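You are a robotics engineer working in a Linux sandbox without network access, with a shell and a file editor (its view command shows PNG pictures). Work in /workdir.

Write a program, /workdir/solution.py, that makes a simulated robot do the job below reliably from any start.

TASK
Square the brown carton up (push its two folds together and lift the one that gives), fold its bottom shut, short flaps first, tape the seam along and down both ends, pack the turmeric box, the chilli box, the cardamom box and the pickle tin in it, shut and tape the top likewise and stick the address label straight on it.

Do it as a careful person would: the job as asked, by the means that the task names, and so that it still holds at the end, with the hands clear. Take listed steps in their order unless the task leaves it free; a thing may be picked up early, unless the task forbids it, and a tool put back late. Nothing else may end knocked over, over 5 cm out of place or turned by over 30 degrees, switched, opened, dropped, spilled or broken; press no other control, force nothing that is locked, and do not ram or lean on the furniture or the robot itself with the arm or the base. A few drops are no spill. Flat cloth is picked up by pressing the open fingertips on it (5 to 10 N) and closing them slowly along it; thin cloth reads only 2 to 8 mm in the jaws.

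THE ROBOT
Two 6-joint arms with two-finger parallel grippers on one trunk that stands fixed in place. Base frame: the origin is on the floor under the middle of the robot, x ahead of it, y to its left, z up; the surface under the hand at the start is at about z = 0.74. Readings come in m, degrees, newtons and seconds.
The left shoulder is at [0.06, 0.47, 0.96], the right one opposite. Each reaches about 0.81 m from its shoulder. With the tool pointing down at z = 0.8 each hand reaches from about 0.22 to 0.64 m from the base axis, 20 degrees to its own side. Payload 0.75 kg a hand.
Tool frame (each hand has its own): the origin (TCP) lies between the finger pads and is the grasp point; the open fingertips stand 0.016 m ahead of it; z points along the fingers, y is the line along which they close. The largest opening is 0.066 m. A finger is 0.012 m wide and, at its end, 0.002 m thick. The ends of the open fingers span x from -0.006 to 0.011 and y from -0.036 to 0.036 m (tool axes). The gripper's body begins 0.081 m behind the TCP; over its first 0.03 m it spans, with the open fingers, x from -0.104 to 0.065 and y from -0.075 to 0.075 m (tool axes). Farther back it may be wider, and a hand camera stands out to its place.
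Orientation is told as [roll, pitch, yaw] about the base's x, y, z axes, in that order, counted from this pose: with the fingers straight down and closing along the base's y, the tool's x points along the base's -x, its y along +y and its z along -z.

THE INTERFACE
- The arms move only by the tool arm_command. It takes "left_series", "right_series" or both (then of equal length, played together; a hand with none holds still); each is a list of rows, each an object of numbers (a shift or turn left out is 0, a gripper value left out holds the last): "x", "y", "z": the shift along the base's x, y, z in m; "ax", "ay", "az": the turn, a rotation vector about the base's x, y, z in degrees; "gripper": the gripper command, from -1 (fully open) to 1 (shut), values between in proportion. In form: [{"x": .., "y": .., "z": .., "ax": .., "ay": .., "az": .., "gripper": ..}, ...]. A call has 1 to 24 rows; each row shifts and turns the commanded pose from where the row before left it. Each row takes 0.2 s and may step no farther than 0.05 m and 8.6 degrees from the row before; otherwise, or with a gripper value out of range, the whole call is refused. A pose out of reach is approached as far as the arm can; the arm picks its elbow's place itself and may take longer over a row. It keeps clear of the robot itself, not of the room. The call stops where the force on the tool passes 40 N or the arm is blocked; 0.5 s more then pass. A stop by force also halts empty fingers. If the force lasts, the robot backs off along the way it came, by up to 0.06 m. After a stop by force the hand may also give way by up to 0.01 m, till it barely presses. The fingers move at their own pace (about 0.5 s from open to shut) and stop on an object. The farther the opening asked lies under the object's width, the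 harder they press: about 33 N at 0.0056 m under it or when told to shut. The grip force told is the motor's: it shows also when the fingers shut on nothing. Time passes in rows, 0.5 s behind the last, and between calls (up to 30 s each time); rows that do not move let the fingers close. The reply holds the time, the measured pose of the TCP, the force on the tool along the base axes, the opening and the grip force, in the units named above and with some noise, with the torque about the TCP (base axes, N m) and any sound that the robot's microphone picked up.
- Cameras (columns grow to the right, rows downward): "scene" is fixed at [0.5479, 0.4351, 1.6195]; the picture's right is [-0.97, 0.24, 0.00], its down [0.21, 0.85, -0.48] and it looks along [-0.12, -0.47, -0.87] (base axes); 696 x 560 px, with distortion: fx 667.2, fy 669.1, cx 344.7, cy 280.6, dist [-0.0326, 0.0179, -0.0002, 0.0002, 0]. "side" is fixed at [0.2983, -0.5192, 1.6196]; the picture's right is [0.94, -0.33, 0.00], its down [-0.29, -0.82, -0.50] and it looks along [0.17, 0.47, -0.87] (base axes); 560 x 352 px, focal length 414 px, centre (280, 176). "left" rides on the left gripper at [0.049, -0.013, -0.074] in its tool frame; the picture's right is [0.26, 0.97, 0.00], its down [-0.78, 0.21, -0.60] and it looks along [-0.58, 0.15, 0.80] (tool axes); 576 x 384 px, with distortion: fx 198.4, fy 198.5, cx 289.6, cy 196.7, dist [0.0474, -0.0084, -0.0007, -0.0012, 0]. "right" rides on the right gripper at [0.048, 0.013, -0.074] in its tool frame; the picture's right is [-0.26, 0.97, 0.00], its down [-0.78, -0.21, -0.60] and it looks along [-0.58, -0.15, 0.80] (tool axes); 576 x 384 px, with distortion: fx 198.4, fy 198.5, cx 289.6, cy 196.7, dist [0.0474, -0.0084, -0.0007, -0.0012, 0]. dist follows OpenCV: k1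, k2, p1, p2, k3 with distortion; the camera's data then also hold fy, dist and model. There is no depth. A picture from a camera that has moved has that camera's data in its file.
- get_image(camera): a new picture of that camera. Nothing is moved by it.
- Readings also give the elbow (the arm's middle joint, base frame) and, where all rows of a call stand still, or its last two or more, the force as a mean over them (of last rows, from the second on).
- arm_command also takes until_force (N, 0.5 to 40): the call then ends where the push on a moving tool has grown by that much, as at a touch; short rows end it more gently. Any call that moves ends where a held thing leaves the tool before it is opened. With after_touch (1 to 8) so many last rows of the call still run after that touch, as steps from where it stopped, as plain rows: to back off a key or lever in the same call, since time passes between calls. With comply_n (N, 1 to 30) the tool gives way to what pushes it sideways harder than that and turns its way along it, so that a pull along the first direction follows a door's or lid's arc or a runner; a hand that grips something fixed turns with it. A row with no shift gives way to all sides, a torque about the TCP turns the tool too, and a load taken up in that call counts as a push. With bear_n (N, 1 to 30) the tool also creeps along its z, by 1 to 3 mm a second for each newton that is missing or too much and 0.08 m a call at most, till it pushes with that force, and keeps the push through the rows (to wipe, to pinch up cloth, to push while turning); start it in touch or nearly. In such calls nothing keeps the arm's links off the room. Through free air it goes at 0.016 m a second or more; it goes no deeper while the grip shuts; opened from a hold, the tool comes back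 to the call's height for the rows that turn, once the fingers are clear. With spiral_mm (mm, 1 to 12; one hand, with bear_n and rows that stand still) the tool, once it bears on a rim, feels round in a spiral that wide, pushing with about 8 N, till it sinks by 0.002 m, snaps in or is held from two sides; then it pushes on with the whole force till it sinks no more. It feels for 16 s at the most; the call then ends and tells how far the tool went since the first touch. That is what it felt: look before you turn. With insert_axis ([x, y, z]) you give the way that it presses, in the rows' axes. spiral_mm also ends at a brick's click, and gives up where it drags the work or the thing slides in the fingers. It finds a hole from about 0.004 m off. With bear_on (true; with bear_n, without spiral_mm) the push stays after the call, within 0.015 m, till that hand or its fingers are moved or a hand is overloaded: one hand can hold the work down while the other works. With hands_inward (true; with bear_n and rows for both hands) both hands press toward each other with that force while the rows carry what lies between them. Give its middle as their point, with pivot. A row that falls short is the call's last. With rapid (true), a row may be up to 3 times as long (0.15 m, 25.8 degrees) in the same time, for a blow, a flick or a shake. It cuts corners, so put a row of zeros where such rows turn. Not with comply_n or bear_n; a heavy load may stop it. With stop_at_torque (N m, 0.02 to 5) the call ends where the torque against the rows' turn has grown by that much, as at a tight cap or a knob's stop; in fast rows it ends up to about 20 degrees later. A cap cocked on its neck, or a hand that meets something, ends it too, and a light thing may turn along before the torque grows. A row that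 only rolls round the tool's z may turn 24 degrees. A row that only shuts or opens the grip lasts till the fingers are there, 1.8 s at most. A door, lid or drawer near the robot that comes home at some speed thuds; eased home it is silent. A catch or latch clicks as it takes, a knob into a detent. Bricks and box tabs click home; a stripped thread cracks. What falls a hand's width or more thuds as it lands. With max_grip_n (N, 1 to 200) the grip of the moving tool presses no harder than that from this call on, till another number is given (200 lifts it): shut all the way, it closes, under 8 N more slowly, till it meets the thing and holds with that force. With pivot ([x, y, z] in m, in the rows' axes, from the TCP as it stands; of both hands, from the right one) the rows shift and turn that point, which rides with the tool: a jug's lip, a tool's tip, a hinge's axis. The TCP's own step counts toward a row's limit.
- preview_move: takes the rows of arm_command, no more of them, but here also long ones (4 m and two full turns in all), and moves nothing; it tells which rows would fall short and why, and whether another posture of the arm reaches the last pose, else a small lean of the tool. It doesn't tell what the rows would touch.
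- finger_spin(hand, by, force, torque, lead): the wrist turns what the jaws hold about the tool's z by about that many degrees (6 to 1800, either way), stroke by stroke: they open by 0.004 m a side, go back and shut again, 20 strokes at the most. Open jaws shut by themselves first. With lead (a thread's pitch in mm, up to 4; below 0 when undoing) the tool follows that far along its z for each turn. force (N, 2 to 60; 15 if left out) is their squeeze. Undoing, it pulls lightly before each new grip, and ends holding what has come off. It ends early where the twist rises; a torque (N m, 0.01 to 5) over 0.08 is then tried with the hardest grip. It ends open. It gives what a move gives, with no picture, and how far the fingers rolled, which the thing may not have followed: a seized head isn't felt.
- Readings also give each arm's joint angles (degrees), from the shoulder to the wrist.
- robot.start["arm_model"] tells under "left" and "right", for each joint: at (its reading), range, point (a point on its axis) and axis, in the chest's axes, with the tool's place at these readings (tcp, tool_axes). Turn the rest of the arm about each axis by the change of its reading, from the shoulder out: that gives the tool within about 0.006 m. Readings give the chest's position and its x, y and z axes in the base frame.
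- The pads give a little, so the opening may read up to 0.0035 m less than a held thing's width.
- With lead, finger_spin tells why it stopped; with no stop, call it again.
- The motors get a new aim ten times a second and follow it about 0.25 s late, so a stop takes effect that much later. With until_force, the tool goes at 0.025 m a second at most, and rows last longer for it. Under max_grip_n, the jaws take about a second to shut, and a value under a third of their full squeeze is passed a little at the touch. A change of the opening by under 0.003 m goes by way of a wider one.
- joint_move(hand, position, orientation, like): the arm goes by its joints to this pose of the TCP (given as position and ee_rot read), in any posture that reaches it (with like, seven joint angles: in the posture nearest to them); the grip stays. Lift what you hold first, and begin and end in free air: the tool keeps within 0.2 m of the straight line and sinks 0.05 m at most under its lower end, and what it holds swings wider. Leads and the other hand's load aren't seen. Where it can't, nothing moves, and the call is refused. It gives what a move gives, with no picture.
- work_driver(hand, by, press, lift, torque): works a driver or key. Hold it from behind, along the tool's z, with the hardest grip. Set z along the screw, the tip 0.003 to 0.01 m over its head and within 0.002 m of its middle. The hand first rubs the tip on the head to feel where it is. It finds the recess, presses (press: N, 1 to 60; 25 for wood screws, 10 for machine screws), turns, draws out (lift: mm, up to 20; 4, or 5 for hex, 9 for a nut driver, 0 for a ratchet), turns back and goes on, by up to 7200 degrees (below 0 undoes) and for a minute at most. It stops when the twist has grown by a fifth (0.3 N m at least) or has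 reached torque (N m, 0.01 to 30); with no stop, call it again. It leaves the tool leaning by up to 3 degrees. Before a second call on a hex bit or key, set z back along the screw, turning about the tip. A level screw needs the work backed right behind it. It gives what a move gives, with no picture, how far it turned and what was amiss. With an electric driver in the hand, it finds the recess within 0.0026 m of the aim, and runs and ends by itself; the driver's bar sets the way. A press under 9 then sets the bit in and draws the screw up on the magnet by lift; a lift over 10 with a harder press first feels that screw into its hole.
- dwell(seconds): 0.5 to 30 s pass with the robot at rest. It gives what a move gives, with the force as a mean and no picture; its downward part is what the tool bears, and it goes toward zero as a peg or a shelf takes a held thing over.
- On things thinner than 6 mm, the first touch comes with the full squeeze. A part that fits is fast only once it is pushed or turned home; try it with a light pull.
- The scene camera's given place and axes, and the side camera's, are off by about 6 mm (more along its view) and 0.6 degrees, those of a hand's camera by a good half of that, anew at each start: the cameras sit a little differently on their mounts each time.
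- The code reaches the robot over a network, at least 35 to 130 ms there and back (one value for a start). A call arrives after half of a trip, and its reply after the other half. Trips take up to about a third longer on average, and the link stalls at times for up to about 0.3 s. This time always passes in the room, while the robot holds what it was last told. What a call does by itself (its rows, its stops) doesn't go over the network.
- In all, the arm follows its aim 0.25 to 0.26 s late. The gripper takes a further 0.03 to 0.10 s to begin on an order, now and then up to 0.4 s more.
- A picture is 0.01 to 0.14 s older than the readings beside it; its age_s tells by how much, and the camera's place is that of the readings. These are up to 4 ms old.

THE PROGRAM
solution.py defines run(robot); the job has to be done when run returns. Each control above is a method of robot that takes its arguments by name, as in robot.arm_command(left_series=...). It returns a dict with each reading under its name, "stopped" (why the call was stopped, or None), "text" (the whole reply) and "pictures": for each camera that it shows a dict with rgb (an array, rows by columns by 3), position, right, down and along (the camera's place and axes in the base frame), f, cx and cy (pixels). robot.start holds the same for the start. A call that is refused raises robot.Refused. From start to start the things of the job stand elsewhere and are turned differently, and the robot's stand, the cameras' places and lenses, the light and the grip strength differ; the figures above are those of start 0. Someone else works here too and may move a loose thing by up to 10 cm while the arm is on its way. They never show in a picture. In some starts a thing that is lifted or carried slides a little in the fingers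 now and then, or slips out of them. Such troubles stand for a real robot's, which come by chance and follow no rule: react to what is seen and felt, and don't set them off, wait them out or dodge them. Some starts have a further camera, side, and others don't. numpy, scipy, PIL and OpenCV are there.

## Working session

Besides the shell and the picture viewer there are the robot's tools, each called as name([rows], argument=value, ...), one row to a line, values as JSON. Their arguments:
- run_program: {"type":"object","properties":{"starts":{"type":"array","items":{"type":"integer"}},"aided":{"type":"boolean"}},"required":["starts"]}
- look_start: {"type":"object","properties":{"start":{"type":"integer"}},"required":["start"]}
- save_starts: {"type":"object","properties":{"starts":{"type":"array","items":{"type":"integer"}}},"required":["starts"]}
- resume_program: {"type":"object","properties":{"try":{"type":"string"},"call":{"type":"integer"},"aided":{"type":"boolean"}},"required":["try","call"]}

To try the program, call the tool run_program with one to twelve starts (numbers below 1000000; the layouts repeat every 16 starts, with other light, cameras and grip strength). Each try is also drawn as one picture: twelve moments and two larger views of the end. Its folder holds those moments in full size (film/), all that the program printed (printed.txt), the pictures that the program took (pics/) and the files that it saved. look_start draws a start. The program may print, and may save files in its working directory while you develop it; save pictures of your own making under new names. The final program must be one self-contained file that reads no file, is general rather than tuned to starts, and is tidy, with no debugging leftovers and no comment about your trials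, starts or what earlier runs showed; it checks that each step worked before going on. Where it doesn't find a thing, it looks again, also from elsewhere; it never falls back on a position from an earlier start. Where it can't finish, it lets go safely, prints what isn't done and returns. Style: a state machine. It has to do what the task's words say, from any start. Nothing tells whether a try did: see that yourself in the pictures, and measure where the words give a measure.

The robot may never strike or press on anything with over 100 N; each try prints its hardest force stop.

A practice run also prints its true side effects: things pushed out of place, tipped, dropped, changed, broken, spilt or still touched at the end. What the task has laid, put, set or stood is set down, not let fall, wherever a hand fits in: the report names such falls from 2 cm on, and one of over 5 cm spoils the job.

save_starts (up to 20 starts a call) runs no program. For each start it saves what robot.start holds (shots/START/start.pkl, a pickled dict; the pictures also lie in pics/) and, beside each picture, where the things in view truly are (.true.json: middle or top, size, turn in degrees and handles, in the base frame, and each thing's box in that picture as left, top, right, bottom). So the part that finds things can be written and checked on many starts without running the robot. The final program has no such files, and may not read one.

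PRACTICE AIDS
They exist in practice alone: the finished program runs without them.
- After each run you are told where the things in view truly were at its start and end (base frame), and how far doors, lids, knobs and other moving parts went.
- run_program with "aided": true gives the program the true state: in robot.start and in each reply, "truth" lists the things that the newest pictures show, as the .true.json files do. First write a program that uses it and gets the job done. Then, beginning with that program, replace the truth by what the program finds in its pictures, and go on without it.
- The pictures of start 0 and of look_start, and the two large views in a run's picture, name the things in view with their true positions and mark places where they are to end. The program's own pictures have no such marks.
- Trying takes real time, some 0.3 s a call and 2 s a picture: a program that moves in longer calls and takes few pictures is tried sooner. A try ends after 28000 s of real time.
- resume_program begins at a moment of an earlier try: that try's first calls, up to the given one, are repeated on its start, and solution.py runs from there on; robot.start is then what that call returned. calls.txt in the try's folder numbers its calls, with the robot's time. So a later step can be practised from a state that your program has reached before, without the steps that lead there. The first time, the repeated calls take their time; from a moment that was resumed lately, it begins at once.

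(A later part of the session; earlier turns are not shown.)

```bash
cd /workdir && sed -n 370,720p src/60_job.py
```

```text
        if not 0.001 < arm.width < 0.006:
            raise Trouble("the long flap is not in the jaws")
        body.move_one(arm, folding[1:])
        c.flaps[flap] = 70
        return [goal for goal in folding[::-1] if abs(goal.axes[2, 0]) < cos(35)]

    def fold_long_flaps(self):
        """Fold both in, till the left hand holds them down, a finger on each."""
        body, c = self.body, self.carton
        self.crease_long_flap(self.right)
        if self.left.push.any():
            body.move(left=[self.left.by(UP * 0.025), Goal(c.at(0.16, 0.04, 0.06))], step=0.02)
        body.move(left=self.crease_long_flap(self.left))
        body.move(left=Goal(opening=0.025))
        body.move(left=self.left.back(0.06))
        c.flaps[[0, 3]] = 88, 36
        arcs = [[Goal(c.at(along, 0.055 - 0.056 * sin(a), 0.006 + 0.056 * cos(a)), self.holding.axes, WIDE,
                      -(c.across * cos(a) + UP * sin(a)) * push) for a, push in ((25, 0), (40, 2), (55, 4), (72, 5))]
                for along in (0.074, 0.082, 0.09)]
        body.move(left=body.approach(self.left, [[arc[0].shifted(UP * 0.05)] + arc for arc in arcs])[1:], step=0.008)
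        body.move(right=Goal(opening=0.012))
        body.move(right=self.right.by(-c.along * 0.045), step=0.012)
        self.hold_long_flaps()

    def press_long_flaps(self):
        """Come down with the left hand on long flaps that have been folded before."""
        above = 0.05 + Carton.FLAP * cos(self.carton.flaps[2:].min()) / 2
        way = self.reach_one("carton", self.left,
                             lambda: [[self.holding.shifted(UP * up).pushing(NONE) for up in (above, 0)]])
        self.body.move(left=way[1], step=0.008)
        self.hold_long_flaps()

    def hold_long_flaps(self):
        self.body.move(left=self.holding, step=0.008)
        self.carton.flaps[:] = 89, 91, 85, 85
        self.see("carton")
        if self.carton.flaps[2:].min() < 70:
            raise Trouble("the long flaps are not down")

    def turn_over(self):
        """Take the carton by its ends, roll it over in the air and stand it on its bottom for packing."""
        c, new = self.carton, self.packing_place

        def plan(arm):
            goal, roll = partial(self.at_end, arm), 90 + arm.sign * 90
            first, last = c.at(0, 0, -0.068), new.at(0, 0, 0.068 - c.DEPTH)
            high, tilt = (c.foot + new.foot) / 2 + UP * 0.21, 66 - arm.sign * 11
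            yield ([goal(first, c.along, tilt, roll, gap) for gap in (0.03, 1e-4, 0)]
                   + [goal(first + UP * 0.03, c.along, tilt + 5, roll)]
                   + [goal(high, new.along, 90, roll - rolled) for rolled in (0, 90, 180)]
                   + [goal(last + UP * up, new.along, 45 + up * 100, roll - 180, gap)
                      for up, gap in ((0.05, 0), (0, 0), (0, 0.02))])
        self.carry_carton(plan, new)


# ---------------------------------------------------------------- the tape

class TapeWork(Bench):
    """Taking the tape gun, drawing it along the seam and putting it back."""
    # Postures with its nose down; held any flatter, its weight turns it in the jaws.
    HANGING = vec(10, 6, 91, -88, 105, 97), vec(0, -15, 112, -78, -30, 78)
    # Its lean and skew on the left end, where the hand comes near the robot's platform; the flattest first.
    SLANTS = (92, 0), (86, 0), (86, 8), (80, 0), (80, 8), (78, 14), (72, 8), (72, 14), (66, 14), (54, 8)

    @staticmethod
    def wrist_for_gun(q):
        return q[4] > 0 and q[5] > 0

    def gun_grips(self, gun, droop=0.0):
        """Ways down to the gun's handle, and up again with its nose trailing on the table till it hangs."""
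        first = gun.frame.at(gun.GRIP)
        last = vec(0.39, min(first[1], -0.55), first[2])
        for aside in range(0, 25, 4):
            yaw, path = gun.yaw + aside, []
            for a in range(0, 73, 12):
                nose = heading(yaw + (bearing(last - self.right.shoulder) + 73 - yaw) * (a / 72) ** 1.5)
                tilt = a + 4 - droop * a / 72
                path.append(Goal(first + (last - first) * min(a / 48, 1) + UP * (0.197 * sin(a) - 0.02 * (1 - cos(a))),
                                 tool_axes(-nose * sin(tilt) - UP * cos(tilt), nose)))
            yield [Goal(first + UP * 0.07, path[0].axes, 0.05)] + path + [Goal(path[-1].place + UP * 0.06)]

    def take_gun(self):
        body, arm, gun = self.body, self.right, self.things["gun"]
        if isinstance(gun, FallenGun):
            raise Trouble("the tape gun was not found")
        arm.point = NONE
        path = self.reach_one("gun", arm, partial(self.gun_grips, gun), fitting=self.wrist_for_gun)
        body.move(right=path[1], step=0.012)
        body.move(right=Goal(opening=0))
        if not 0.015 < arm.width < 0.03:
            raise Trouble("the tape gun is not in the jaws")
        self.gun_home = self.gun_home or replace(gun)
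        jaws = gun.in_jaws(np.zeros(6))
        arm.hold(self.things.pop("gun"), gun.WEIGHT / 2, [(*jaws.at(ball[:3]), ball[3]) for ball in gun.BALLS])
        body.move(right=path[2:], step=0.02)
        arm.weight = gun.WEIGHT
        for q in self.HANGING:
            body.swing(arm, q)

    def put_gun_back(self, droop=0.0):
        """Lay it down at its place; till the top is shut, no nearer than leaves the hand room for the flaps."""
        body, arm, place = self.body, self.right, replace(self.gun_home)
        if not self.carton.upright:
            place.y = min(place.y, -0.545)
        for q in self.HANGING[::-1] if arm.aim[4] < 0 else ():
            body.swing(arm, q)
        arm.point = NONE
        chosen = body.choose(arm, self.gun_grips(place, droop), "carton", self.wrist_for_gun)
        if not chosen:
            raise Trouble("the tape gun's place is out of reach")
        path, q = chosen
        body.swing(arm, plan_lines({arm: path}, {arm: q})[-1][arm][0])
        body.correct(arm)
        body.move(right=[goal.shifted(UP * 0.01) for goal in path[-2:0:-1]], step=0.015)
        arm.hold(None)
        self.things["gun"] = place
        body.move(right=path[1], step=0.004)
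        body.move(right=Goal(opening=0.05))
        body.move(right=path[0], step=0.02)
        arm.point = FINGERTIP

    def tip_fallen_gun(self):
        """Push it from its edge onto its side plate."""
        gun = self.things["gun"]

        def plan():
            hub = gun.frame.at(gun.BALLS[2, :3])
            for tilt in (0, 20):
                axes = leaning(heading(bearing(hub - self.right.shoulder)), tilt)
                yield [Goal(hub + gun.frame.axes[:, 2] * out + UP * up, axes, 0.002)
                       for out, up in ((0.06, 0.13), (0.06, 0.036), (-0.025, 0.036), (-0.025, 0.13))]
        self.body.move(right=self.reach_one("gun", self.right, plan)[1:], step=0.008)

    def pick_up_fallen_gun(self):
        """Take it by the handle's end, so that it swings nose down between the jaws, and lay it down at its place."""
        body, arm, gun, home = self.body, self.right, self.things["gun"], self.gun_home
        end, length, nose = vec(-0.03, 0, 0), 0.278, heading(home.yaw)
        high = vec(0.4, -0.55, home.table + length + 0.05)

        def lifting():
            for tilt, aside in product((0, 20, -20), (0, 12, -12)):
                first = gun.foot + gun.frame.axes @ end + UP * 0.023
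                towards = heading(gun.yaw + gun.roll + aside)
                yield [Goal(first + UP * 0.09, leaning(towards, tilt), 0.05), Goal(first), Goal(first + UP * 0.1),
                       Goal(high, leaning(towards, 0))]

        def laying(short):
            last = home.frame.at(end)
            return [Goal(last + nose * (length * (1 - cos(a)) - short * min(a / 30, 1)) + UP * (length * sin(a) + up),
                         leaning(nose, a * 0.55))
                    for a, up in [(74, 0.04)] + [(a, -0.003) for a in np.linspace(74, 0, 9)]] + [Goal(last + UP * 0.08)]
        arm.point = NONE
        path = self.reach_one("gun", arm, lifting, fitting=lambda q: q[4] > 0)
        body.move(right=path[1], step=0.012)
        body.move(right=Goal(opening=0))
        if not 0.015 < arm.width < 0.03:
            raise Trouble("the tape gun is not in the jaws")
        arm.hold(self.things.pop("gun"), gun.WEIGHT, (0, 0, 0.17, 0.06))
        body.move(right=path[2:], step=0.015)
        path = body.approach(arm, map(laying, (0, 0.04, 0.08, 0.12)), "gun", lambda q: q[4] > 0)
        body.move(right=path[1:-2], step=0.012)
        arm.hold(None)
        self.things["gun"] = FallenGun(*home.values, home.table)
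        body.move(right=path[-2], step=0.006)
        body.move(right=Goal(opening=0.05))
        body.move(right=path[-1], step=0.02)
        arm.point = FINGERTIP

    def see_gun_in_hand(self):
        """The gun's frame in tool axes."""
        gun, hand = self.right.held, self.right.hand
        found = fit(lambda values: gun.solids(hand.carrying(gun.in_jaws(values))), np.zeros(6),
                    (0.006, 0.001, 0.004, 1, 6, 1), self.eyes.look(*self.arms), (0.02, 0.015, 0.01, 0.005, 0.003))
        if found.support < 0.25 or self.right.width < 0.015:
            raise Trouble("the tape gun does not sit in the jaws")
        return gun.in_jaws(found.values)

    def roller(self, jaws, along, up, lean, push_along=0.0, push_up=0.0, skew=0):
        """The gun with its roller in the seam's plane, and its handle leaning towards the left end."""
        c = self.carton
        nose = -UP * cos(lean) - c.along * sin(lean)
        axes = turn(c.along * skew) @ np.column_stack([nose, np.cross(-c.across, nose), -c.across])
        return Goal(c.at(along, 0, up), axes @ jaws.axes.T, None, c.along * push_along + UP * push_up)

    def roll_up(self, roller, push):
        """Up the right end. On both ends the gun lies as flat as there is room for, so that the push does not wrench it."""
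        low, high = (-61, -78) if self.carton.upright else (-84, -84)
        return [roller(-0.16, -0.042, low), roller(-0.136, -0.042, low, push), roller(-0.136, -0.008, high, push, 1),
                roller(-0.134, 0.01, high, 4, 1), roller(-0.128, 0.03, high)]

    @staticmethod
    def roll_down(roller, lean, skew, push):
        """Over the left edge to a stand-off, onto that end, down it, and away over the blade."""
        skewed = partial(roller, skew=skew)
        low = skewed(0.136, max(-0.016 - lean / 3100, -0.043), lean, -push, -1.5)
        return [roller(0.124, 0.018, 8, 2, -8), roller(0.14, 0.02, 14, 2), roller(0.162, 0.02, 25), roller(0.162, 0.002, 50),
                skewed(0.149, -0.011, lean), skewed(0.136, -0.011, lean, -push, -1), low, low.pushing(NONE),
                roller(0.14, -0.038, 38), roller(0.16, -0.05, 14), roller(0.19, -0.055, 14), roller(0.195, 0.06, 20)]

    def hold_beside_seam(self):
        """The left hand makes way for the gun and holds the carton down by its far flap."""
        body, c = self.body, self.carton
        on = Goal(c.at(0.075, 0.064, 0.011))
        aside = self.left.first_possible(
            [Goal(c.at(0.08, 0, 0.03)), Goal(c.at(0.1, 0.068, 0.035), leaning(-heading(c.yaw + slant), 63), 0.01),
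             on.shifted(UP * 0.009), on.pushing(-UP * 15), Goal(c.at(0.06, 0.064, 0))] for slant in range(48, 75, 4))
        body.move(left=aside[:2])
        body.correct(self.left)
        body.move(left=aside[2:4], step=0.01)

    def draw_tape(self, jaws, push):
        """Roll up the right end, along the seam and down the left end, and cut."""
        body, c, arm = self.body, self.carton, self.right
        arm.point, roller = jaws.at(Gun.ROLLER), partial(self.roller, jaws)
        self.reach_one("carton", arm, lambda: [self.roll_up(roller, push)])
        for harder in (0, 2.5):
            body.heard = ""
            body.move(right=self.roll_up(roller, push + harder), step=0.005)
            if "rip" in body.heard:
                break
            body.move(right=arm.by(-c.along * 0.035))
        else:
            raise Trouble("the tape does not take on the right end")
        body.move(right=[roller(-0.12, 0.034, 8), roller(-0.106, 0.032, 8)])
        body.correct(arm)
        body.move(right=[roller(-0.106, 0.018, 8), roller(-0.103, 0.018, 8, 1, -9)], step=0.005)
        top = arm.now.place[2] - c.rim
        if top < 0.006:
            raise Trouble("the roller slid off the edge")
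        body.move(right=[roller(along, top, 7, 1, -4.5 - push) for along in (-0.1, -0.015)], step=0.008)
        self.hold_beside_seam()
        body.move(right=roller(0.1, top, 7, 1, -4.5 - push), step=0.008)
        way = arm.first_possible([self.roll_down(roller, *slant, push) for slant in self.SLANTS], self.obstacles("carton"))
        body.move(right=way[:5], step=0.006)
        body.correct(arm)
        body.move(self.left.goal.pushing(self.left.push + c.along * 3), way[5], step=0.004)
        body.move(right=way[6], step=0.005)
        body.move(right=way[7:], step=0.012)
        c.flaps[:] = 90
        body.move(left=self.left.back(0.1))
        body.rest(self.left)

    def tape_gaps(self):
        """Look at both ends and the seam; gives the places that show bare card where the tape belongs."""
        c = self.carton
        for arm in self.arms:
            self.body.approach(arm, [[Goal(c.at(-arm.sign * 0.155, 0, 0.05), leaning(arm.sign * c.along, tilt), WIDE)]
                                     for tilt in (28, 35, 42, 50)])
        views = self.eyes.look(*self.arms)
        if self.update("carton", views) is None or not c.taped:
            raise Trouble("the tape does not hold the flaps")
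        top, end = c.STEP + c.BOARD / 2, (c.LENGTH + c.BOARD) / 2
        places = {"the right end": ([(-end, up) for up in np.linspace(-0.028, -0.006, 6)], -c.along),
                  "the left end": ([(end, up) for up in np.linspace(-0.028, -0.006, 6)], c.along),
                  "the seam": ([(along, top) for along in np.linspace(-0.11, 0.11, 18)], UP)}
        gaps = []
        for name, (spots, outwards) in places.items():
            points = np.array([[c.at(along, across, up) for across in (-0.045, -0.01, 0.01, 0.045)] for along, up in spots])
            steps = np.fmax.reduce([view.tint_step(points, outwards) for view in views])
            if np.sum(steps < 0.06) > min(np.sum(steps >= 0.06), 3):
                gaps.append(name)
        return gaps


# ---------------------------------------------------------------- the label

class LabelWork(Bench):
    """Taking the label from the feeder and sticking it on the near top flap."""

    @staticmethod
    def label_grip(middle, yaw, skew, side, back, up):
        """The fingers, nearly level, on the free end of a label that lies flat at `middle`."""
        return Goal(middle - heading(yaw) * (0.043 + back) + UP * up,
                    tool_axes(heading(yaw + skew) * cos(15) - UP * sin(15), heading(yaw + skew + 90 * side)))

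    def label_spot(self, along=0.0):
        return self.carton.at(along, -0.041, Carton.STEP + Carton.BOARD / 2)

    def laying(self, hold):
        """The hand's way down with the label, and away from it."""
        return [self.label_grip(self.label_spot(), self.carton.yaw - 90, *hold, back, up) for back, up in
                ((-0.011, 0.08), (-0.011, 0.048), (-0.005, 0.03), (-0.002, 0.016), (0.038, 0.016), (0.07, 0.056))]

    def take_label(self):
        body, arm, feeder = self.body, self.left, self.things["feeder"]

        def plan(hold):
            way = [self.label_grip(feeder.foot + UP * feeder.HEIGHT, feeder.yaw, *hold, back, up)
                   for back, up in ((0.035, 0), (0, 0), (0.015, 0.012), (0.04, 0.07))]
            return [[way[0]._replace(opening=0.03)] + way[1:]]
        holds = [(skew, side) for skew in (0, -20, 20, -35) for side in (1, -1)]
        rooms = [arm.room_along(plan(hold)[0], self.obstacles("feeder", "table"), 0)
                 if body.choose(arm, [self.laying(hold)], "carton") else -1 for hold in holds]
        hold = holds[np.argmax(np.minimum(rooms, 0.008))]
        towards = heading(bearing(feeder.foot - arm.shoulder))
        self.reach_one("feeder", arm, lambda: [[Goal(feeder.foot + UP * 0.17 - towards * back, leaning(towards, 35), WIDE)]
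                                               for back in (0.04, 0.08)])
        path = body.approach(arm, plan(hold), "feeder")
        body.move(left=path[1], step=0.008)
        body.move(left=Goal(opening=0))
        body.move(left=path[2:], step=0.008)
        arm.hold("label", 0.0, (0, 0, 0.075, 0.04))
        self.grip = hold

    def see_label(self, root, yaw, spread):
        """Fit the label's shift, droop and turn about a point near its free end."""
        def build(values):
            axes = about_z(yaw + values[4]) @ about_y(values[3])
            return [("paper", Box(root + values[:3] + axes[:, 0] * 0.043, axes, Feeder.LABEL / 2))]
        return fit(build, np.zeros(5), spread, self.eyes.look(self.right), (0.03, 0.016, 0.008, 0.004))

    def stick_label(self, hold):
        """Lay it down, hold it with the right hand while the left lets go, and press it on; gives how askew it is."""
        body, c = self.body, self.carton

        def dab(along):
            on = Goal(self.label_spot(along), leaning(c.along, 15), 0.05)
            return [on.shifted(UP * 0.015), on, on.pushing(-UP * 8)]
        watching = Goal(self.label_spot(-0.06) + UP * 0.16, leaning(c.along, 35), WIDE)
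        body.approach(self.right, [[watching]])
        laying = self.reach_one("carton", self.left, lambda: [self.laying(hold)])
        seen = self.see_label(self.left.now.place, c.yaw - 90, (0.005, 0.005, 0.003, 15, 8))
        if seen.support < 0.3:
            self.left.hold(None)
            raise Trouble("the label is not in the jaws")
        if seen.sure:
            laying = [Goal(goal.place - seen.values[:3] * vec(1, 1, 0), about_z(-seen.values[4]) @ goal.axes)
                      for goal in laying]
        body.move(left=laying[:-2], step=0.005)
        body.approach(self.right, [[dab(-0.03)[0].shifted(UP * 0.03)] + dab(-0.03)])
        body.move(right=dab(-0.03), step=0.008)
        self.left.hold(None)
        body.move(left=Goal(opening=0.012))
        body.move(left=laying[-2], step=0.004)
        body.move(left=laying[-1])
        lifted = dab(-0.03)[0]
        for along in (-0.048, -0.012, 0.008, 0.028, 0.048):
            body.move(right=[lifted] + dab(along), step=0.01)
            lifted = dab(along)[0]
        body.move(right=[lifted, watching.shifted(-UP * 0.06)])
        body.rest(self.left)
        self.see("carton")
        seen = self.see_label(self.label_spot(0.043), c.yaw - 90, (0.015, 0.015, 0.001, 1, 10))
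        return abs(seen.values[4]) if seen.sure else None
```

```bash
cd /workdir && cat src/50_bench.py
```

```text
# ---------------------------------------------------------------- the bench

class Bench:
    """The robot, what it knows of the things before it, and how it keeps that up to date."""
    # Pairs of postures, left and right, that look at the table with the joints turned far apart.
    TOUR = np.array([((70, -13, 142, -86, 29, -69), (34, -1, 122, 37, 33, 46)),
                     ((75, 13, 116, -65, 50, -76), (-41, -31, 162, 71, 49, 138)),
                     ((76, 22, 102, -65, 45, -83), (-64, 10, 143, 57, 89, 89)),
                     ((7, 19, 106, 63, 62, -137), (-49, 17, 126, 60, 91, 84)),
                     ((39, 47, 46, 2, 91, -32), (66, -1, 126, -51, 56, -7)),
                     ((61, 11, 99, -2, 32, 13), (65, -4, 123, -48, 44, -105)),
                     ((-4, 21, 115, 77, 71, 100), (30, 31, 65, -8, 91, -79)),
                     ((-6, 22, 96, 66, 86, 80), (-20, 24, 93, 45, 92, -85))], float)
    # Such pairs that pass over the standing carton.
    HIGH_TOUR = np.array([((40, 0, 80, 0, 112, 0), (-10, 0, 78, 0, 112, 0)),
                          ((20, 22, 55, 0, 108, -70), (32, 0, 78, 0, 114, 0)),
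                          ((62, 24, 50, 0, 112, 60), (12, 22, 52, 0, 110, -75))], float)

    def __init__(self, robot):
        self.body = Body(robot, self.obstacles)
        self.left, self.right = self.arms = self.body.arms
        self.eyes = Eyes(self.body)
        self.table = Table(TABLE, 0.2, 0.6)
        self.things = {}
        self.missed = None  # the thing that a close look did not show

    @property
    def carton(self):
        return self.things["carton"]

    @property
    def goods(self):
        """Those that lie on the table."""
        return [thing for name, thing in self.things.items() if name in GOODS]

    def obstacles(self, *but):
        """Boxes round the robot's platform, the table and the things on it."""
        boxes = [PLATFORM]
        if "table" not in but:
            boxes.append(Box(vec(0.8, 0, self.table.height - 0.1), np.eye(3), vec(0.6, 1.2, 0.1)))
        return boxes + [box for name, thing in self.things.items() if name not in but for box in thing.boxes()]

    def tour(self, stops):
        """Views from all round; the hands have to be high."""
        rest = Body.REST, Body.REST
        self.body.swing_both(*rest)
        views = self.eyes.look(*self.arms)
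        for number, postures in enumerate(stops):
            self.body.swing_both(*postures)
            views += self.eyes.look(*self.arms, fixed=number % 3 == 2)
        self.body.swing_both(*rest)
        return views + self.eyes.look()

    def survey(self):
        """Find all things and, by the flat carton and them, the true places of the hands and cameras."""
        eyes, views = self.eyes, self.tour(self.TOUR)
        eyes.balance(views, eyes.grid(((0.34, 0.6), (-0.7, 0.35)), TABLE))
        flat = eyes.guesses(Flat(0, 0, 0, TABLE), views, Flat.AREA)[0]
        things, _ = eyes.calibrate([flat], views, (0.06, 0.04, 0.02, 0.01, 0.005))
        nowhere = 0, 0, 0, things[0].table
        wanted = {"feeder": Feeder(*nowhere), "gun": Gun(*nowhere), **{name: Good(*nowhere, name) for name in GOODS}}
        missing = []
        for name, thing in wanted.items():
            thing, found = eyes.search(thing, views, thing.AREA, [box for other in things for box in other.boxes()])
            things.append(thing)
            missing += [] if found.sure else [name]
        things, _ = eyes.calibrate(things, views, (0.006, 0.004, 0.003))
        for arm in self.arms:
            self.body.start_afresh(arm)
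        missing += [] if eyes.refine(things[0], views, (0.003,))[1].support > 0.8 else ["carton"]
        if missing:
            raise Trouble("the %s was not found" % missing[-1])
        self.things = dict(zip(["carton", *wanted], things))
        self.table = eyes.find_table(things, views)

    def search(self, thing, views):
        """Search the views for a thing. A good may lie behind the carton, but in it only if it has fallen."""
        screens, others = [], []
        if isinstance(thing, Good):
            screens = self.carton.boxes()
            others = self.obstacles(thing.name, "table", "carton") + ([] if thing.fallen else [self.carton.patch()[1]])
        for view in views:
            view.screens = screens
        return self.eyes.search(thing, views, thing.surroundings(), others)

    def update(self, name, views):
        """Find a thing anew in the views; gives how far it has moved, or None if they do not show it."""
        thing = self.things[name]
        seen, found = self.search(thing, views)
        return thing.become(seen) if found.sure else None

    def see(self, name, *arms):
        """Look for a thing from these hands and the fixed cameras; gives how far it has moved.

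        One that does not show from here even after a look round has found it is taken to lie as found.
        """
        moved = self.update(name, self.eyes.look(*(arms or self.arms)))
        if name == self.missed:
            self.missed = None
        elif moved is None:
            self.missed = name
            raise Trouble("the %s is not in sight" % name)
        return moved or 0.0

    def look_round(self):
        """Find all things anew, in whatever form they now have; gives the names of those that do not show."""
        views, lost = self.tour(self.HIGH_TOUR), []
        for name, thing in self.things.items():
            seen, found = max((self.search(form, views) for form in thing.forms()),
                              key=lambda pair: pair[1].merit * pair[1].support)
            if found.sure:
                self.things[name] = seen
            else:
                lost.append(name)
        if self.missed in lost:
            self.missed = None
        return lost

    def reach(self, name, plans, **options):
        """Take hands to the start of the best path that their plans offer for a thing, following it if it has moved."""
        for _ in range(3):
            paths = {arm: self.body.approach(arm, plan(), name, **options) for arm, plan in plans.items()}
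            moved = self.see(name, *(() if name == "carton" else plans))
            if moved < 0.0015:
                return paths
            if moved < 0.015:
                return {arm: self.body.approach(arm, plan(), name, **options) for arm, plan in plans.items()}
        raise Trouble("the %s does not stay in place" % name)

    def reach_one(self, name, arm, plan, **options):
        return self.reach(name, {arm: plan}, **options)[arm]

    def reach_both(self, plan):
        """As `reach`, for both hands at the carton; gives pairs of goals."""
        return list(zip(*self.reach("carton", {arm: partial(plan, arm) for arm in self.arms}).values()))

    def move_both(self, pairs, **options):
        self.body.move(*map(list, zip(*pairs)), **options)
```

```bash
cd /workdir && cat src/30_things.py
```

```text
# ---------------------------------------------------------------- things

TABLE = 0.74
Table = namedtuple("Table", "height near left")  # with the x of its near edge and the y of its left one


@dataclass
class Thing:
    """Something on the table. Its `solids` are coloured shapes to know it by, the most telling one first."""
    x: float
    y: float
    yaw: float
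    table: float

    YAWS = range(-48, 49, 12)  # to try in a search
    AREA = (0.24, 0.74), (-0.25, 0.55)  # to search in
    PERIOD = 180  # of its yaw
    spread = (0.02, 0.02, 15)  # of its values, from one look to the next

    @property
    def values(self):
        return vec(self.x, self.y, self.yaw)

    def with_values(self, values):
        return replace(self, x=values[0], y=values[1], yaw=values[2])

    @property
    def foot(self):
        return vec(self.x, self.y, self.table)

    def become(self, other):
        """Take on what was seen; gives how far that moves it."""
        moved = norm(other.foot - self.foot) + abs(np.radians(other.yaw - self.yaw)) * self.patch()[1].half.max()
        vars(self).update(vars(other))
        return moved

    def forms(self):
        """What it may look like after a mishap."""
        return [self]

    def surroundings(self):
        """The area in which it may turn up after it has been seen."""
        return self.AREA

    def patch(self):
        """The colour and the rough shape to search for."""
        return self.solids()[0]

    def boxes(self):
        """What the arms have to keep clear of."""
        return [box for _, box in self.solids()]


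class Flat(Thing):
    """The flat carton, from the middle of the fold that lies on the table; `yaw` points to its top flaps."""
    AREA = (0.24, 0.76), (-0.72, 0.3)
    LONG, SHORT, HALF_HEIGHT = 0.24, 0.17, 0.1365
    corner = 2.0  # how far its outer folds are open

    @property
    def along(self):
        return heading(self.yaw + 90)

    def at(self, along, ahead, up):
        return self.foot + UP * up + self.along * along + heading(self.yaw) * ahead

    def forms(self):
        place = self.x, self.y, wrap(self.yaw, 180), self.table
        return [Flat(*place), Carton(*place)] + [Tube(*place, corner) for corner in (15, 35, 55, 75, 90)]

    def patch(self):
        overhang, half = self.SHORT * cos(self.corner), self.SHORT / 2 * sin(self.corner) + 0.004
        return "card", Box(self.at((self.LONG - overhang) / 2, 0, half), about_z(self.yaw),
                           vec(self.HALF_HEIGHT, (self.LONG + overhang) / 2, half))

    def solids(self):
        """Each wall, and the strip that its two flaps make."""
        side, ahead = self.SHORT * (UP * sin(self.corner) - self.along * cos(self.corner)), heading(self.yaw)
        folds = [self.at(0, 0, 0.004), self.at(self.LONG, 0, 0.004)]
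        folds, found = folds + [fold + side for fold in folds[::-1]], []
        for start, end, half in zip(folds, folds[1:] + folds, (0.0515, 0.0475) * 2):
            axes = np.column_stack([ahead, unit(end - start), np.cross(ahead, unit(end - start))])
            wall = Box((start + end) / 2 - axes[:, 2] * 0.002, axes, vec(half, norm(end - start) / 2, Carton.BOARD / 2))
            found += [("card", wall), ("card", wall._replace(half=wall.half + vec(Carton.FLAP, -Carton.BOARD, 0)))]
        return found


@dataclass
class Tube(Flat):
    """The opened carton, lying on a long wall."""
    corner: float = 90.0

    spread = Thing.spread + (10,)

    @property
    def values(self):
        return vec(self.x, self.y, self.yaw, self.corner)

    def with_values(self, values):
        return replace(super().with_values(values), corner=values[3])


@dataclass
class Carton(Thing):
    """The standing carton.

    `along` runs down the seam to the end on the robot's left, `across` to the
    far side; `rim` is the height of the upper short flaps' folds.
    """
    upright: bool = False  # on its shut bottom, not on its open top flaps
    corner: float = 90.0  # the angle in the near left corner
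    flaps: np.ndarray = field(default_factory=lambda: np.zeros(4))  # how far left, right, near and far are folded in

    LENGTH, WIDTH, DEPTH, FLAP, BOARD = 0.244, 0.174, 0.094, 0.085, 0.0035
    STEP = 0.004  # the long flaps fold this much beyond the short ones
    YAWS, AREA = range(-80, 100, 20), Flat.AREA

    @property
    def values(self):
        return vec(self.x, self.y, self.yaw, self.corner, *np.where(self.flaps < 10, 0, self.flaps))

    @property
    def spread(self):
        return Thing.spread + (6, *np.where(self.flaps < 10, 1.5, 8))  # uncreased flaps stand straight

    def with_values(self, values):
        return replace(super().with_values(values), corner=values[3], flaps=np.array(values[4:]))

    @property
    def rim(self):
        return self.table + self.DEPTH + self.STEP + (self.BOARD / 2 if self.upright else self.FLAP)

    @property
    def along(self):
        return heading(self.yaw + 90)

    @property
    def across(self):
        return heading(self.yaw)

    def at(self, along, across, up):
        return vec(self.x, self.y, self.rim + up) + self.along * along + heading(self.yaw + self.corner - 90) * across

    @property
    def taped(self):
        """Whether the long flaps lie flat, as they do by themselves only under tape."""
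        return self.flaps[2:].min() > 78

    def forms(self):
        if not self.upright and self.flaps.max() < 20:
            return [self] + Flat(self.x, self.y, 0, self.table).forms()
        turned = [replace(self, upright=True, flaps=np.zeros(4))] if self.taped else []
        return [self] + turned + [replace(self, flaps=vec(*flaps)) for flaps in
                                  ((45, 55, 0, 0), (45, 90, 0, 0), (82, 90, 35, 0), (82, 90, 35, 35), (90, 90, 90, 90))]

    def patch(self):
        half = (self.rim - self.table) / 2
        return "card", Box(self.foot + UP * half, about_z(self.yaw), vec(self.WIDTH / 2, self.LENGTH / 2, half))

    def solids(self):
        """The floor, the four walls, down to the table, and the four upper flaps."""
        walls, flaps = [Box(self.foot + UP * self.BOARD, about_z(self.yaw), vec(0.085, 0.118, self.BOARD / 2))], []
        ends = heading(self.yaw + self.corner)
        for middle, outwards, width, angle in zip(
                (self.at(self.LENGTH / 2, 0, 0), self.at(-self.LENGTH / 2, 0, 0),
                 self.at(0, -self.WIDTH / 2, self.STEP), self.at(0, self.WIDTH / 2, self.STEP)),
                (ends, -ends, -self.across, self.across), (self.WIDTH, self.WIDTH, self.LENGTH, self.LENGTH),
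                self.flaps):
            axes, height = about_z(bearing(outwards)), middle[2] - self.table
            walls.append(Box(middle - UP * height / 2, axes, vec(self.BOARD, width, height) / 2))
            axes = axes @ about_y(-angle)
            flaps.append(Box(middle + axes[:, 2] * self.FLAP / 2, axes,
                             vec(self.BOARD, width - 3 * self.BOARD, self.FLAP) / 2))
        return [("card", panel) for panel in walls + flaps]


class Gun(Thing):
    """The tape gun, from its handle. Its axes run to the nose, to the roll's side, and along the roller."""
    YAWS, AREA, PERIOD = range(-45, 61, 15), ((0.3, 0.85), (-0.85, -0.25)), 360
    ROLLER, GRIP, WEIGHT = vec(0.2355, -0.0325, 0), vec(0.048, 0, -0.007), 4.0
    PARTS = (("red", (0.132, 0.0263, 0.025), (0.0373, 0.0373, 0.001), 24),
             ("red", (0.0076, 0, 0), (0.0647, 0.0098, 0.0147), 4),
             ("tape", (0.132, 0.0263, 0), (0.0528, 0.0528, 0.0248), 24),
             ("tape", ROLLER, (0.012, 0.012, 0.0248), 12))
    BALLS = np.array([(-0.05, 0, 0, 0.025), (0, 0, 0, 0.025), (0.132, 0.0275, 0, 0.056), (0.225, -0.025, 0, 0.028)])

    @property
    def frame(self):
        return Frame(self.foot + UP * 0.029, about_z(self.yaw))

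    @classmethod
    def in_jaws(cls, values):
        """Its frame in tool axes, where it has slid and turned by these values since it was gripped."""
        axes = turn(values[3:]) @ np.diag([1.0, -1, -1])
        return Frame(values[:3] - axes @ cls.GRIP, axes)

    def solids(self, frame=None):
        frame = frame or self.frame
        return [(kind, Box(frame.at(middle), frame.axes, vec(*half), sides)) for kind, middle, half, sides in self.PARTS]

    def boxes(self):
        nose = Box(self.frame.at((0.17, -0.012, 0)), self.frame.axes, vec(0.08, 0.033, 0.029))
        return [box for _, box in self.solids()[-3:-1]] + [nose]


@dataclass
class FallenGun(Gun):
    """The tape gun after it has slipped from the jaws."""
    roll: int = 0  # about its handle

    YAWS, AREA = range(0, 360, 15), ((0.2, 0.9), (-0.95, -0.2))
    LIES = {0: (0.029, 0), 180: (0.021, 4), -90: (0.032, 21), 90: (0.017, 7)}  # the handle's height and slope at each roll

    @property
    def frame(self):
        height, slope = self.LIES[self.roll]
        return Frame(self.foot + UP * height, about_z(self.yaw) @ about_y(-slope) @ turn(AHEAD * self.roll))

    def forms(self):
        return [replace(self, roll=roll) for roll in self.LIES]

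    def patch(self):
        kind, handle = self.solids()[-3]
        return kind, handle._replace(axes=about_z(self.yaw))

    def solids(self, frame=None):
        """Its hub counts only where it faces up."""
        return super().solids(frame)[bool(self.roll):]


GOODS = {"turmeric box": ("yellow", (0.09, 0.05, 0.034)), "chilli box": ("red", (0.09, 0.05, 0.034)),
         "cardamom box": ("green", (0.075, 0.045, 0.03)), "pickle tin": ("tin", (0.056, 0.056, 0.042))}

# How a good is gripped: tilted along it, tilted across it, rolled about the fingers, and how far behind its middle.
Hold = namedtuple("Hold", "tilt aside roll behind", defaults=(0, 0, 0.0))


@dataclass
class Good(Thing):
    """A thing to be packed; the jaws take it across its second size."""
    name: str
    lie: tuple = (0, 1, 2)  # which of its sizes run along it, across it and up
    fallen: bool = False  # from the jaws

    YAWS, ROUNDING = range(0, 180, 15), 0.00045
    LIES = (0, 1, 2), (0, 2, 1), (1, 2, 0)

    @property
    def size(self):
        return np.take(GOODS[self.name][1], self.lie)

    @property
    def round(self):
        return self.size[0] == self.size[1]

    @property
    def grip_height(self):
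        return max(0.025, self.size[2] - 0.025)

    def forms(self):
        return [replace(self, lie=lie) for lie in self.LIES] if self.fallen else [self]

    def surroundings(self):
        reach = 0.3 if self.fallen else 0.17
        return [(middle - reach, middle + reach) for middle in (self.x, self.y)]

    def solids(self):
        kind, size = GOODS[self.name]
        axes = about_z(0 if self.round else self.yaw) @ np.eye(3)[list(self.lie)]
        return [(kind, Box(self.foot + UP * self.size[2] / 2, axes, vec(*size) / 2 - self.ROUNDING,
                           24 if kind == "tin" else 4))]

    def balls(self):
        middle = self.foot + UP * self.size[2] / 2
        reach = heading(self.yaw) * (self.size[0] - self.size[1] * 0.9) / 2
        return np.array([(*(middle + reach * k), self.size[1] * 0.55) for k in (-1, 0, 1)])

    def turns(self):
        """The same good under each yaw that it looks the same in."""
        return [replace(self, yaw=self.yaw + a) for a in range(0, 360, 30 if self.round else 180)]

    def grasp(self, hold, lift=0.0, opening=None):
        towards = heading(self.yaw)
        axes = turn(towards * hold.aside) @ leaning(towards, hold.tilt) @ about_z(hold.roll)
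        tcp = self.foot + UP * (self.grip_height + lift) - towards * hold.behind
        return Goal(tcp + axes @ FINGERTIP, axes, opening)


class Feeder(Thing):
    """The label feeder, from the label's middle; `yaw` points away from the label's free end."""
    LABEL, HEIGHT = vec(0.115, 0.077, 0.0002), 0.0755
    AREA = (0.4, 0.82), (-0.25, 0.55)

    def solids(self):
        return [("paper", Box(self.foot + UP * self.HEIGHT, about_z(self.yaw), self.LABEL / 2))]

    def boxes(self):
        axes = about_z(self.yaw)
        return [Box(self.foot + axes @ vec(ahead, 0, self.HEIGHT / 2), axes, vec(*size, self.HEIGHT) / 2)
                for ahead, size in ((0, self.LABEL[:2]), (0.026, (0.118, 0.12)))]
```

```bash
cd /workdir && cat src/20_arms.py
```

```text
# ---------------------------------------------------------------- arms

WIDE = 0.066
FINGERTIP = vec(0.002, 0, 0.016)
PLATFORM = Box(vec(0, 0, 0.6), np.eye(3), vec(0.17, 0.7, 0.23))


class Goal(namedtuple("Goal", "place axes opening push", defaults=(None, None, None, NONE))):
    """Where an arm's working point is to go and the force it is to exert there; what is left out stays as it is."""

    def shifted(self, shift):
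        return self._replace(place=self.place + shift)

    def pushing(self, force):
        return self._replace(push=force)


class Arm:
    """Kinematics of one arm, and what it was last told.

    True joint angles are the readings plus `offset`. Moves are planned in true
    angles and sent as the poses that the robot would read there.
    """
    ELBOW, FOREARM, HAND = vec(0.05955, 0, 0.3), 0.3, 0.1997
    LOW = vec(-170, -99, 33, -169, -100, -169)
    HIGH = vec(170, 65, 165, 169, 121, 169)
    OFFSET_SPREAD = vec(1.3, 0.6, 0.6, 2.7, 2.7, 2.7)
    FRICTION = vec(0.15, 0.85, 0.45, 0.05, 0.15, 0.15)  # how far each joint trails its aim
    STIFFNESS = np.radians(vec(50, 250, 227, 78, 60, 12))  # N m per degree

    def __init__(self, name):
        self.name = name
        self.sign = 1 if name == "right" else -1
        self.shoulder = vec(0.06, -0.47 * self.sign, 0.96)
        self.offset = np.zeros(6)
        self.trailing = np.zeros(6)
        self.point, self.push = FINGERTIP, NONE
        self.reading = self.width = self.aim = self.told = None
        self.hold(None)

    def hold(self, thing, weight=0.0, balls=()):
        """Note what the hand holds, with balls round it in tool axes."""
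        self.held, self.weight, self.load = thing, weight, np.reshape(balls, (-1, 4))

    def chain(self, q):
        """Elbow, wrist, TCP and tool axes."""
        upper = about_z(self.sign * q[0]) @ about_y(q[1])
        fore = upper @ about_y(q[2])
        axes = fore @ about_z(self.sign * q[3]) @ about_y(q[4]) @ about_z(self.sign * q[5])
        elbow = self.shoulder + upper @ self.ELBOW
        wrist = elbow + fore[:, 2] * self.FOREARM
        return elbow, wrist, wrist + axes[:, 2] * self.HAND, axes

    def pose(self, q):
        _, _, tcp, axes = self.chain(q)
        return Goal(tcp + axes @ self.point, axes)

    def postures(self, goal):
        """The joint angles, within their limits, that reach the goal."""
        wrist = goal.place - goal.axes @ (self.point + UP * self.HAND) - self.shoulder
        upper = norm(self.ELBOW)
        crook = np.degrees(np.arctan2(self.ELBOW[0], self.ELBOW[2]))
        c = (wrist @ wrist - upper ** 2 - self.FOREARM ** 2) / (2 * upper * self.FOREARM)
        if abs(c) > 1:
            return []
        bend = np.degrees(np.arccos(c))
        lift = np.degrees(np.arctan2(norm(wrist[:2]), wrist[2])
                          - np.arctan2(self.FOREARM * sin(bend), upper + self.FOREARM * c))
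        m = (about_z(bearing(wrist)) @ about_y(lift + bend)).T @ goal.axes
        pitch = np.degrees(np.arccos(np.clip(m[2, 2], -1, 1)))
        found = [vec(self.sign * bearing(wrist), lift - crook, bend + crook, self.sign * bearing(s * m[:, 2]),
                     s * pitch, self.sign * bearing(s * vec(-m[2, 0], m[2, 1]))) for s in (1, -1)]
        return [q for q in found if np.all((q - self.offset > self.LOW) & (q - self.offset < self.HIGH))]

    def follow(self, q, goal):
        """The posture for a goal near the pose at q, or None."""
        found = [p for p in self.postures(goal) if np.abs(p - q).max() < 60]
        return found[0] if found else None

    def balls(self, q, opening):
        """Balls round the fingers, hand, load and forearm."""
        elbow, wrist, tcp, axes = self.chain(q)
        hand = np.vstack([hand_balls(opening), self.load])
        hand[:, :3] = tcp + hand[:, :3] @ axes.T
        return np.vstack([hand, np.c_[np.linspace(wrist, elbow, 7), np.full(7, 0.035)]])

    def room_along(self, path, boxes, bend=18, fitting=np.any):
        """The least gap to the boxes at the path's goals, in the best posture; -1 where it is out of reach."""
        def room(q):
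            gaps = []
            for goal in path:
                q = self.follow(q, goal)
                if q is None or abs(q[4]) < bend:
                    return -1
                gaps.append(clearance(self.balls(q, path[0].opening or WIDE), boxes))
            return min(gaps)
        return max(map(room, filter(fitting, self.postures(path[0]))), default=-1)

    def first_possible(self, paths, boxes=()):
        """The first of the paths that the arm can follow from where it is, clear of any boxes.

        The robot keeps off its platform by the angles that it reads, so there those count too.
        """
        def clear(q):
            return (clearance(self.balls(q, self.width), boxes) > 0.004
                    and clearance(self.balls(q - self.offset, self.width), [PLATFORM]) > 0.011)
        for path in paths:
            rows = plan_lines({self: path}, {self: self.aim})
            if rows and (not boxes or all(clear(row[self][0]) for row in rows)):
                return path
        raise Trouble("the %s arm does not reach" % self.name)

    def strain(self, q):
        """How far the joints yield to the push and to the load's weight."""
        def work(angles):
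            _, _, tcp, axes = self.chain(angles)
            return (tcp + axes @ self.point) @ self.push + (tcp + axes @ self.point * 0.4)[2] * self.weight
        return np.degrees([work(q + d) - work(q - d) for d in np.eye(6) / 2]) / self.STIFFNESS

    @property
    def goal(self):
        return self.pose(self.aim)._replace(push=self.push)

    @property
    def hand(self):
        return Frame(*self.chain(self.reading + self.offset)[2:])

    @property
    def now(self):
        return self.pose(self.reading + self.offset)

    def by(self, shift, opening=None):
        return Goal(self.goal.place + shift, None, opening)

    def back(self, distance, opening=None):
        return self.by(-self.goal.axes[:, 2] * distance, opening)

    def settle(self):
        """Take the readings as what the arm is being told; right only where it presses on nothing."""
        self.push = NONE
        self.told = self.chain(self.reading + self.FRICTION * self.trailing + self.strain(self.reading))[2:]

    def row(self, q, opening, push=NONE):
        """The row of arm_command that takes the arm on to the true angles q."""
        before = self.aim + self.strain(self.aim)
        self.aim, self.push = q, push
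        q = q + self.strain(q)
        self.trailing = np.clip(self.trailing + (q - before) / 0.15, -1, 1)
        tcp, axes = self.chain(q - self.offset + self.FRICTION * self.trailing)[2:]
        shift, twist = tcp - self.told[0], rotvec(axes @ self.told[1].T)
        shift *= 0.0499 / max(0.0499, norm(shift))
        twist *= 8.55 / max(8.55, norm(twist))
        self.told = self.told[0] + shift, turn(twist) @ self.told[1]
        row = dict(zip(("x", "y", "z", "ax", "ay", "az"), map(float, np.r_[shift, twist])))
        if opening is not None:
            row["gripper"] = float(np.clip(1 - 2 * opening / WIDE, -1, 1))
        return row


def hand_balls(opening):
    half = opening / 2
    side = [(x, half + r, z, r) for z, r, xs in ((0.012, 0.003, (-0.003, 0.008)), (-0.005, 0.004, (-0.008, 0.01)),
                                                 (-0.025, 0.007, (-0.011, 0.012)), (-0.05, 0.011, (-0.017, 0.017)))
            for x in xs] + [(0, 0.058, -0.095, 0.017), (0, 0.03, -0.095, 0.022)]
    middle = [(0.054, 0.013, -0.087, 0.012), (0.054, -0.013, -0.087, 0.012), (-0.081, 0, -0.105, 0.027),
              (-0.045, 0, -0.12, 0.02), (0, 0, -0.115, 0.033), (0, 0, -0.155, 0.033)]
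    return np.array(side + [(x, -y, z, r) for x, y, z, r in side] + middle)


def between(start, end, part):
    return Goal(start.place + (end.place - start.place) * part,
                turn(rotvec(end.axes @ start.axes.T) * part) @ start.axes, end.opening,
                start.push + (end.push - start.push) * part)


def completed(goal, before):
    if goal.place is None:
        goal = goal._replace(place=before.place, push=before.push)
    return goal._replace(axes=before.axes) if goal.axes is None else goal


def carried(goal, middle, *stages):
    """The goals of a hand on a thing that makes each (shift, turn about its middle) in turn."""
    path = [goal]
    for shift, twist in stages:
        count = int(norm(twist) / 6) + 1
        part = turn(twist / count)
        for _ in range(count):
            place, axes, _, push = path[-1]
            path.append(Goal(middle + part @ (place - middle) + shift / count, part @ axes, None, part @ push))
            middle = middle + shift / count
    return path[1:]


def plan_lines(paths, starts, step=0.035):
    """Rows of {arm: (angles, opening)} along straight lines through the goals, the arms in step.

    Gives None where a line leaves the arm's reach.
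    """
    rows, q, pushes = [], dict(starts), {arm: arm.push for arm in paths}
    for k in range(max(map(len, paths.values()))):
        legs = {}
        for arm, path in paths.items():
            start = arm.pose(q[arm])._replace(push=pushes[arm])
            legs[arm] = start, completed(path[k] if k < len(path) else Goal(), start)
            pushes[arm] = legs[arm][1].push
        count = 1.0
        for arm, (start, end) in legs.items():
            length, angle = norm(end.place - start.place), norm(rotvec(end.axes @ start.axes.T))
            count = max(count, length / step, angle / 7, (length + np.radians(angle) * norm(arm.point)) / 0.04,
                        norm(end.push - start.push) / 3)
        done, stride = 0.0, 1 / np.ceil(count)
        while done < 1 - 1e-6:
            for share in (1, 1 / 2, 1 / 4, 1 / 8, 1 / 16):
                part = min(1.0, done + stride * share)
                new = {arm: arm.follow(q[arm], between(*legs[arm], part)) for arm in paths}
                if all(p is not None and np.abs(p - q[arm]).max() < 12 for arm, p in new.items()):
                    break
            else:
                return None
            done, q = part, new
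            rows.append({arm: (q[arm], *between(*legs[arm], part)[2:]) for arm in paths})
    return rows


def plan_swing(arm, postures):
    """Joint angles, row by row, straight from each posture to the next."""
    rows = []
    for start, end in zip(postures, postures[1:]):
        poses = [arm.chain(q)[2:] for q in np.linspace(start, end, 9)]
        pace = max(max(norm(b[0] - a[0]) / 0.042, norm(rotvec(b[1] @ a[1].T)) / 7.5) for a, b in zip(poses, poses[1:]))
        rows += list(np.linspace(start, end, int(max(8 * pace, np.abs(end - start).max() / 11)) + 2)[1:])
    return rows


class Body:
    """Both arms, moved through the robot's controls."""
    REST = vec(5, -35, 105, 0, 80, 0)

    def __init__(self, robot, obstacles):
        self.robot = robot
        self.obstacles = obstacles
        self.left, self.right = self.arms = Arm("left"), Arm("right")
        self.heard = ""
        self.take(robot.start)
        for arm in self.arms:
            self.start_afresh(arm)

    def take(self, reply):
        for arm in self.arms:
            arm.reading = np.delete(np.asarray(reply[arm.name + "_joint angles"], float), 2)
            arm.width = reply[arm.name + "_gripper_width"]
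        self.time = reply["t"]
        self.heard += str(reply.get("heard") or "")

    @staticmethod
    def start_afresh(arm):
        arm.settle()
        arm.aim = arm.reading + arm.offset

    def play(self, rows, **options):
        """Send planned rows; tells whether they ran to their end."""
        for first in range(0, len(rows), 24):
            part, began = rows[first:first + 24], self.time
            series = {arm.name + "_series": [arm.row(*row[arm]) for row in part] for arm in part[0]}
            reply = self.robot.arm_command(**series, **options)
            self.take(reply)
            if reply["stopped"] or self.time - began < 0.2 * len(part):
                for arm in part[0]:
                    self.start_afresh(arm)
                return False
        return True

    def move(self, left=None, right=None, step=0.035, may_stop=False, **options):
        """Go along straight lines through a goal, or a list of goals, for either hand."""
        paths = {arm: [path] if isinstance(path, Goal) else path
                 for arm, path in zip(self.arms, (left, right)) if path is not None}
        rows = plan_lines(paths, {arm: arm.aim for arm in paths}, step)
        if rows is None:
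            raise Trouble("a move leads out of reach")
        ended = self.play(rows, **options)
        if not ended and not may_stop:
            raise Trouble("a move was stopped")
        return ended

    def move_one(self, arm, path, **options):
        return self.move(**{arm.name: path}, **options)

    def retreat(self, arm, *paths):
        """Follow the first of these paths that is in reach, as far as it goes."""
        self.move_one(arm, arm.first_possible([*paths, [arm.by(NONE)]]), step=0.015, may_stop=True)

    def correct(self, *arms):
        """In free air, take out what the hands have come to rest beside their goals."""
        for _ in range(2):
            off = [arm for arm in arms if norm(arm.now.place - arm.goal.place) > 0.0025]
            for arm in arms:
                arm.settle()
            if not off:
                return
            goals = {arm.name: arm.goal for arm in off}
            for arm in off:
                self.start_afresh(arm)
            self.move(**goals)

    def room(self, arm, q, opening):
        """How near the arm in this posture comes to things or to the other arm."""
        other = self.right if arm is self.left else self.left
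        mine, theirs = arm.balls(q, opening), other.balls(other.aim, other.width)
        gaps = np.linalg.norm(mine[:, None, :3] - theirs[:, :3], axis=2) - mine[:, 3:] - theirs[:, 3]
        return min(clearance(mine, self.obstacles()), float(gaps.min()) - 0.015)

    def free_way(self, arm, end, opening):
        """Joint angles, row by row, of the shortest way to a posture that keeps clear, if need be back and up first."""
        def ways_out(q):
            place, axes = arm.pose(q)[:2]
            inwards, back = unit((arm.shoulder - place) * vec(1, 1, 0)), -axes[:, 2] * 0.06

            def moved(shift):
                near = (arm.follow(q, Goal(place + shift + inwards * nearer, axes)) for nearer in (0, 0.05, 0.1))
                return next((p for p in near if p is not None), q + vec(0, -110 * shift[2], 0, 0, 0, 0))
            return [[q], [q, moved(back)]] + [way for up in (0.06, 0.13, 0.22) for way in
                                              ([q, moved(UP * up)], [q, moved(back), moved(back + UP * up)])]

        @lru_cache(maxsize=None)
        def spare_between(*postures):
            """The room beyond what is wanted, which is the more the farther the hand is from both ends."""
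            spare = 1.0
            for q in plan_swing(arm, np.array(postures)):
                room = self.room(arm, q, opening) / (2 if abs(q[4]) < 14 else 1)
                wanted = min(0.04, *(there + norm(arm.pose(q).place - place) / 6 for place, there in ends))
                spare = min(spare, room - wanted if room > least else -1)
            return spare
        ends = [(arm.pose(q).place, self.room(arm, q, opening)) for q in (arm.aim, end)]
        least, best = min(0.01, *(there for _, there in ends)) - 0.005, (-1, None)
        ways = [out + middle + home[::-1] for out, middle, home in product(ways_out(arm.aim), ([], [self.REST]), ways_out(end))]
        for way in sorted(ways, key=lambda postures: np.linalg.norm(np.diff(postures, axis=0), axis=1).sum()):
            spare = min(spare_between(tuple(a), tuple(b)) for a, b in zip(way, way[1:]))
            if spare > best[0] + 0.002:
                best = spare, way
            if spare > -0.005:
                break
        if best[1] is None:
            raise Trouble("no free way for the %s arm" % arm.name)
        return plan_swing(arm, best[1])

    def swing(self, arm, end, opening=None):
        """Go through free air to a posture."""
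        way = self.free_way(arm, end, max(arm.width, opening or 0))
        bent = np.array([abs(q[4] - arm.offset[4]) > 14 for q in way])
        for rows in np.split(way, np.flatnonzero(np.diff(bent)) + 1):
            if abs(rows[0][4] - arm.offset[4]) <= 14:
                self.by_joints(arm, rows[-1])
            elif not self.play([{arm: (q, opening)} for q in rows]):
                raise Trouble("the %s arm was stopped on its way" % arm.name)
        arm.settle()

    def swing_both(self, *ends):
        """Take both arms at once, in an upward bow, to postures high over the table and each on its own side."""
        count = max(len(plan_swing(arm, [arm.aim, end])) for arm, end in zip(self.arms, ends))
        bow = vec(0, -min(count * 0.6, 12), 0, 0, 0, 0)
        rows = [{arm: (arm.aim + (end - arm.aim) * part + bow * sin(180 * part), None if arm.held else WIDE)
                 for arm, end in zip(self.arms, ends)} for part in np.linspace(0, 1, int(count * 1.2) + 2)[1:]]
        if not self.play(rows + rows[-1:]):
            raise Trouble("an arm was stopped on its way")

    def by_joints(self, arm, q):
        """Go straight to a posture by the joints, as the wrist must where it is nearly stretched."""
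        tcp, axes = arm.chain(q - arm.offset)[2:]
        told = Rotation.from_matrix(axes @ np.diag([-1.0, 1, -1])).as_euler("xyz", degrees=True)
        self.take(self.robot.joint_move(hand=arm.name, position=tcp.tolist(), orientation=told.tolist(),
                                        like=np.insert(q - arm.offset, 2, 0).tolist()))
        arm.aim, arm.told = q, (tcp, axes)

    def choose(self, arm, paths, touching, fitting=np.any):
        """The first path, with its starting posture, that keeps the wrist bent and meets nothing but `touching`.

        Failing that, the one that comes nearest to it; None if none can be followed.
        """
        best, boxes = None, self.obstacles(touching, "table")
        for path in paths:
            for q in sorted(filter(fitting, arm.postures(path[0])), key=lambda p: np.abs(p - arm.aim).sum()):
                postures = [row[arm][0] for row in plan_lines({arm: path}, {arm: q}) or ()]
                room = min((clearance(arm.balls(p, path[0].opening or arm.width), boxes) for p in postures), default=-1)
                if room > -0.016:
                    lack = max(18 - min(abs(p[4]) for p in postures), 0) + max(0.004 - room, 0) * 3000
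                    if not lack:
                        return path, q
                    if best is None or lack < best[0] - 1:
                        best = lack, path, q
        return best and best[1:]

    def approach(self, arm, paths, touching="carton", fitting=np.any):
        """Go through free air to the start of the best of these paths, and give that path."""
        chosen = self.choose(arm, paths, touching, fitting)
        if not chosen:
            raise Trouble("the %s arm has no way to the %s" % (arm.name, touching))
        path, q = chosen
        self.swing(arm, q, path[0].opening)
        self.correct(arm)
        return path

    def rest(self, *arms):
        for arm in arms:
            if np.abs(arm.aim - self.REST).max() > 10:
                self.swing(arm, self.REST)
```

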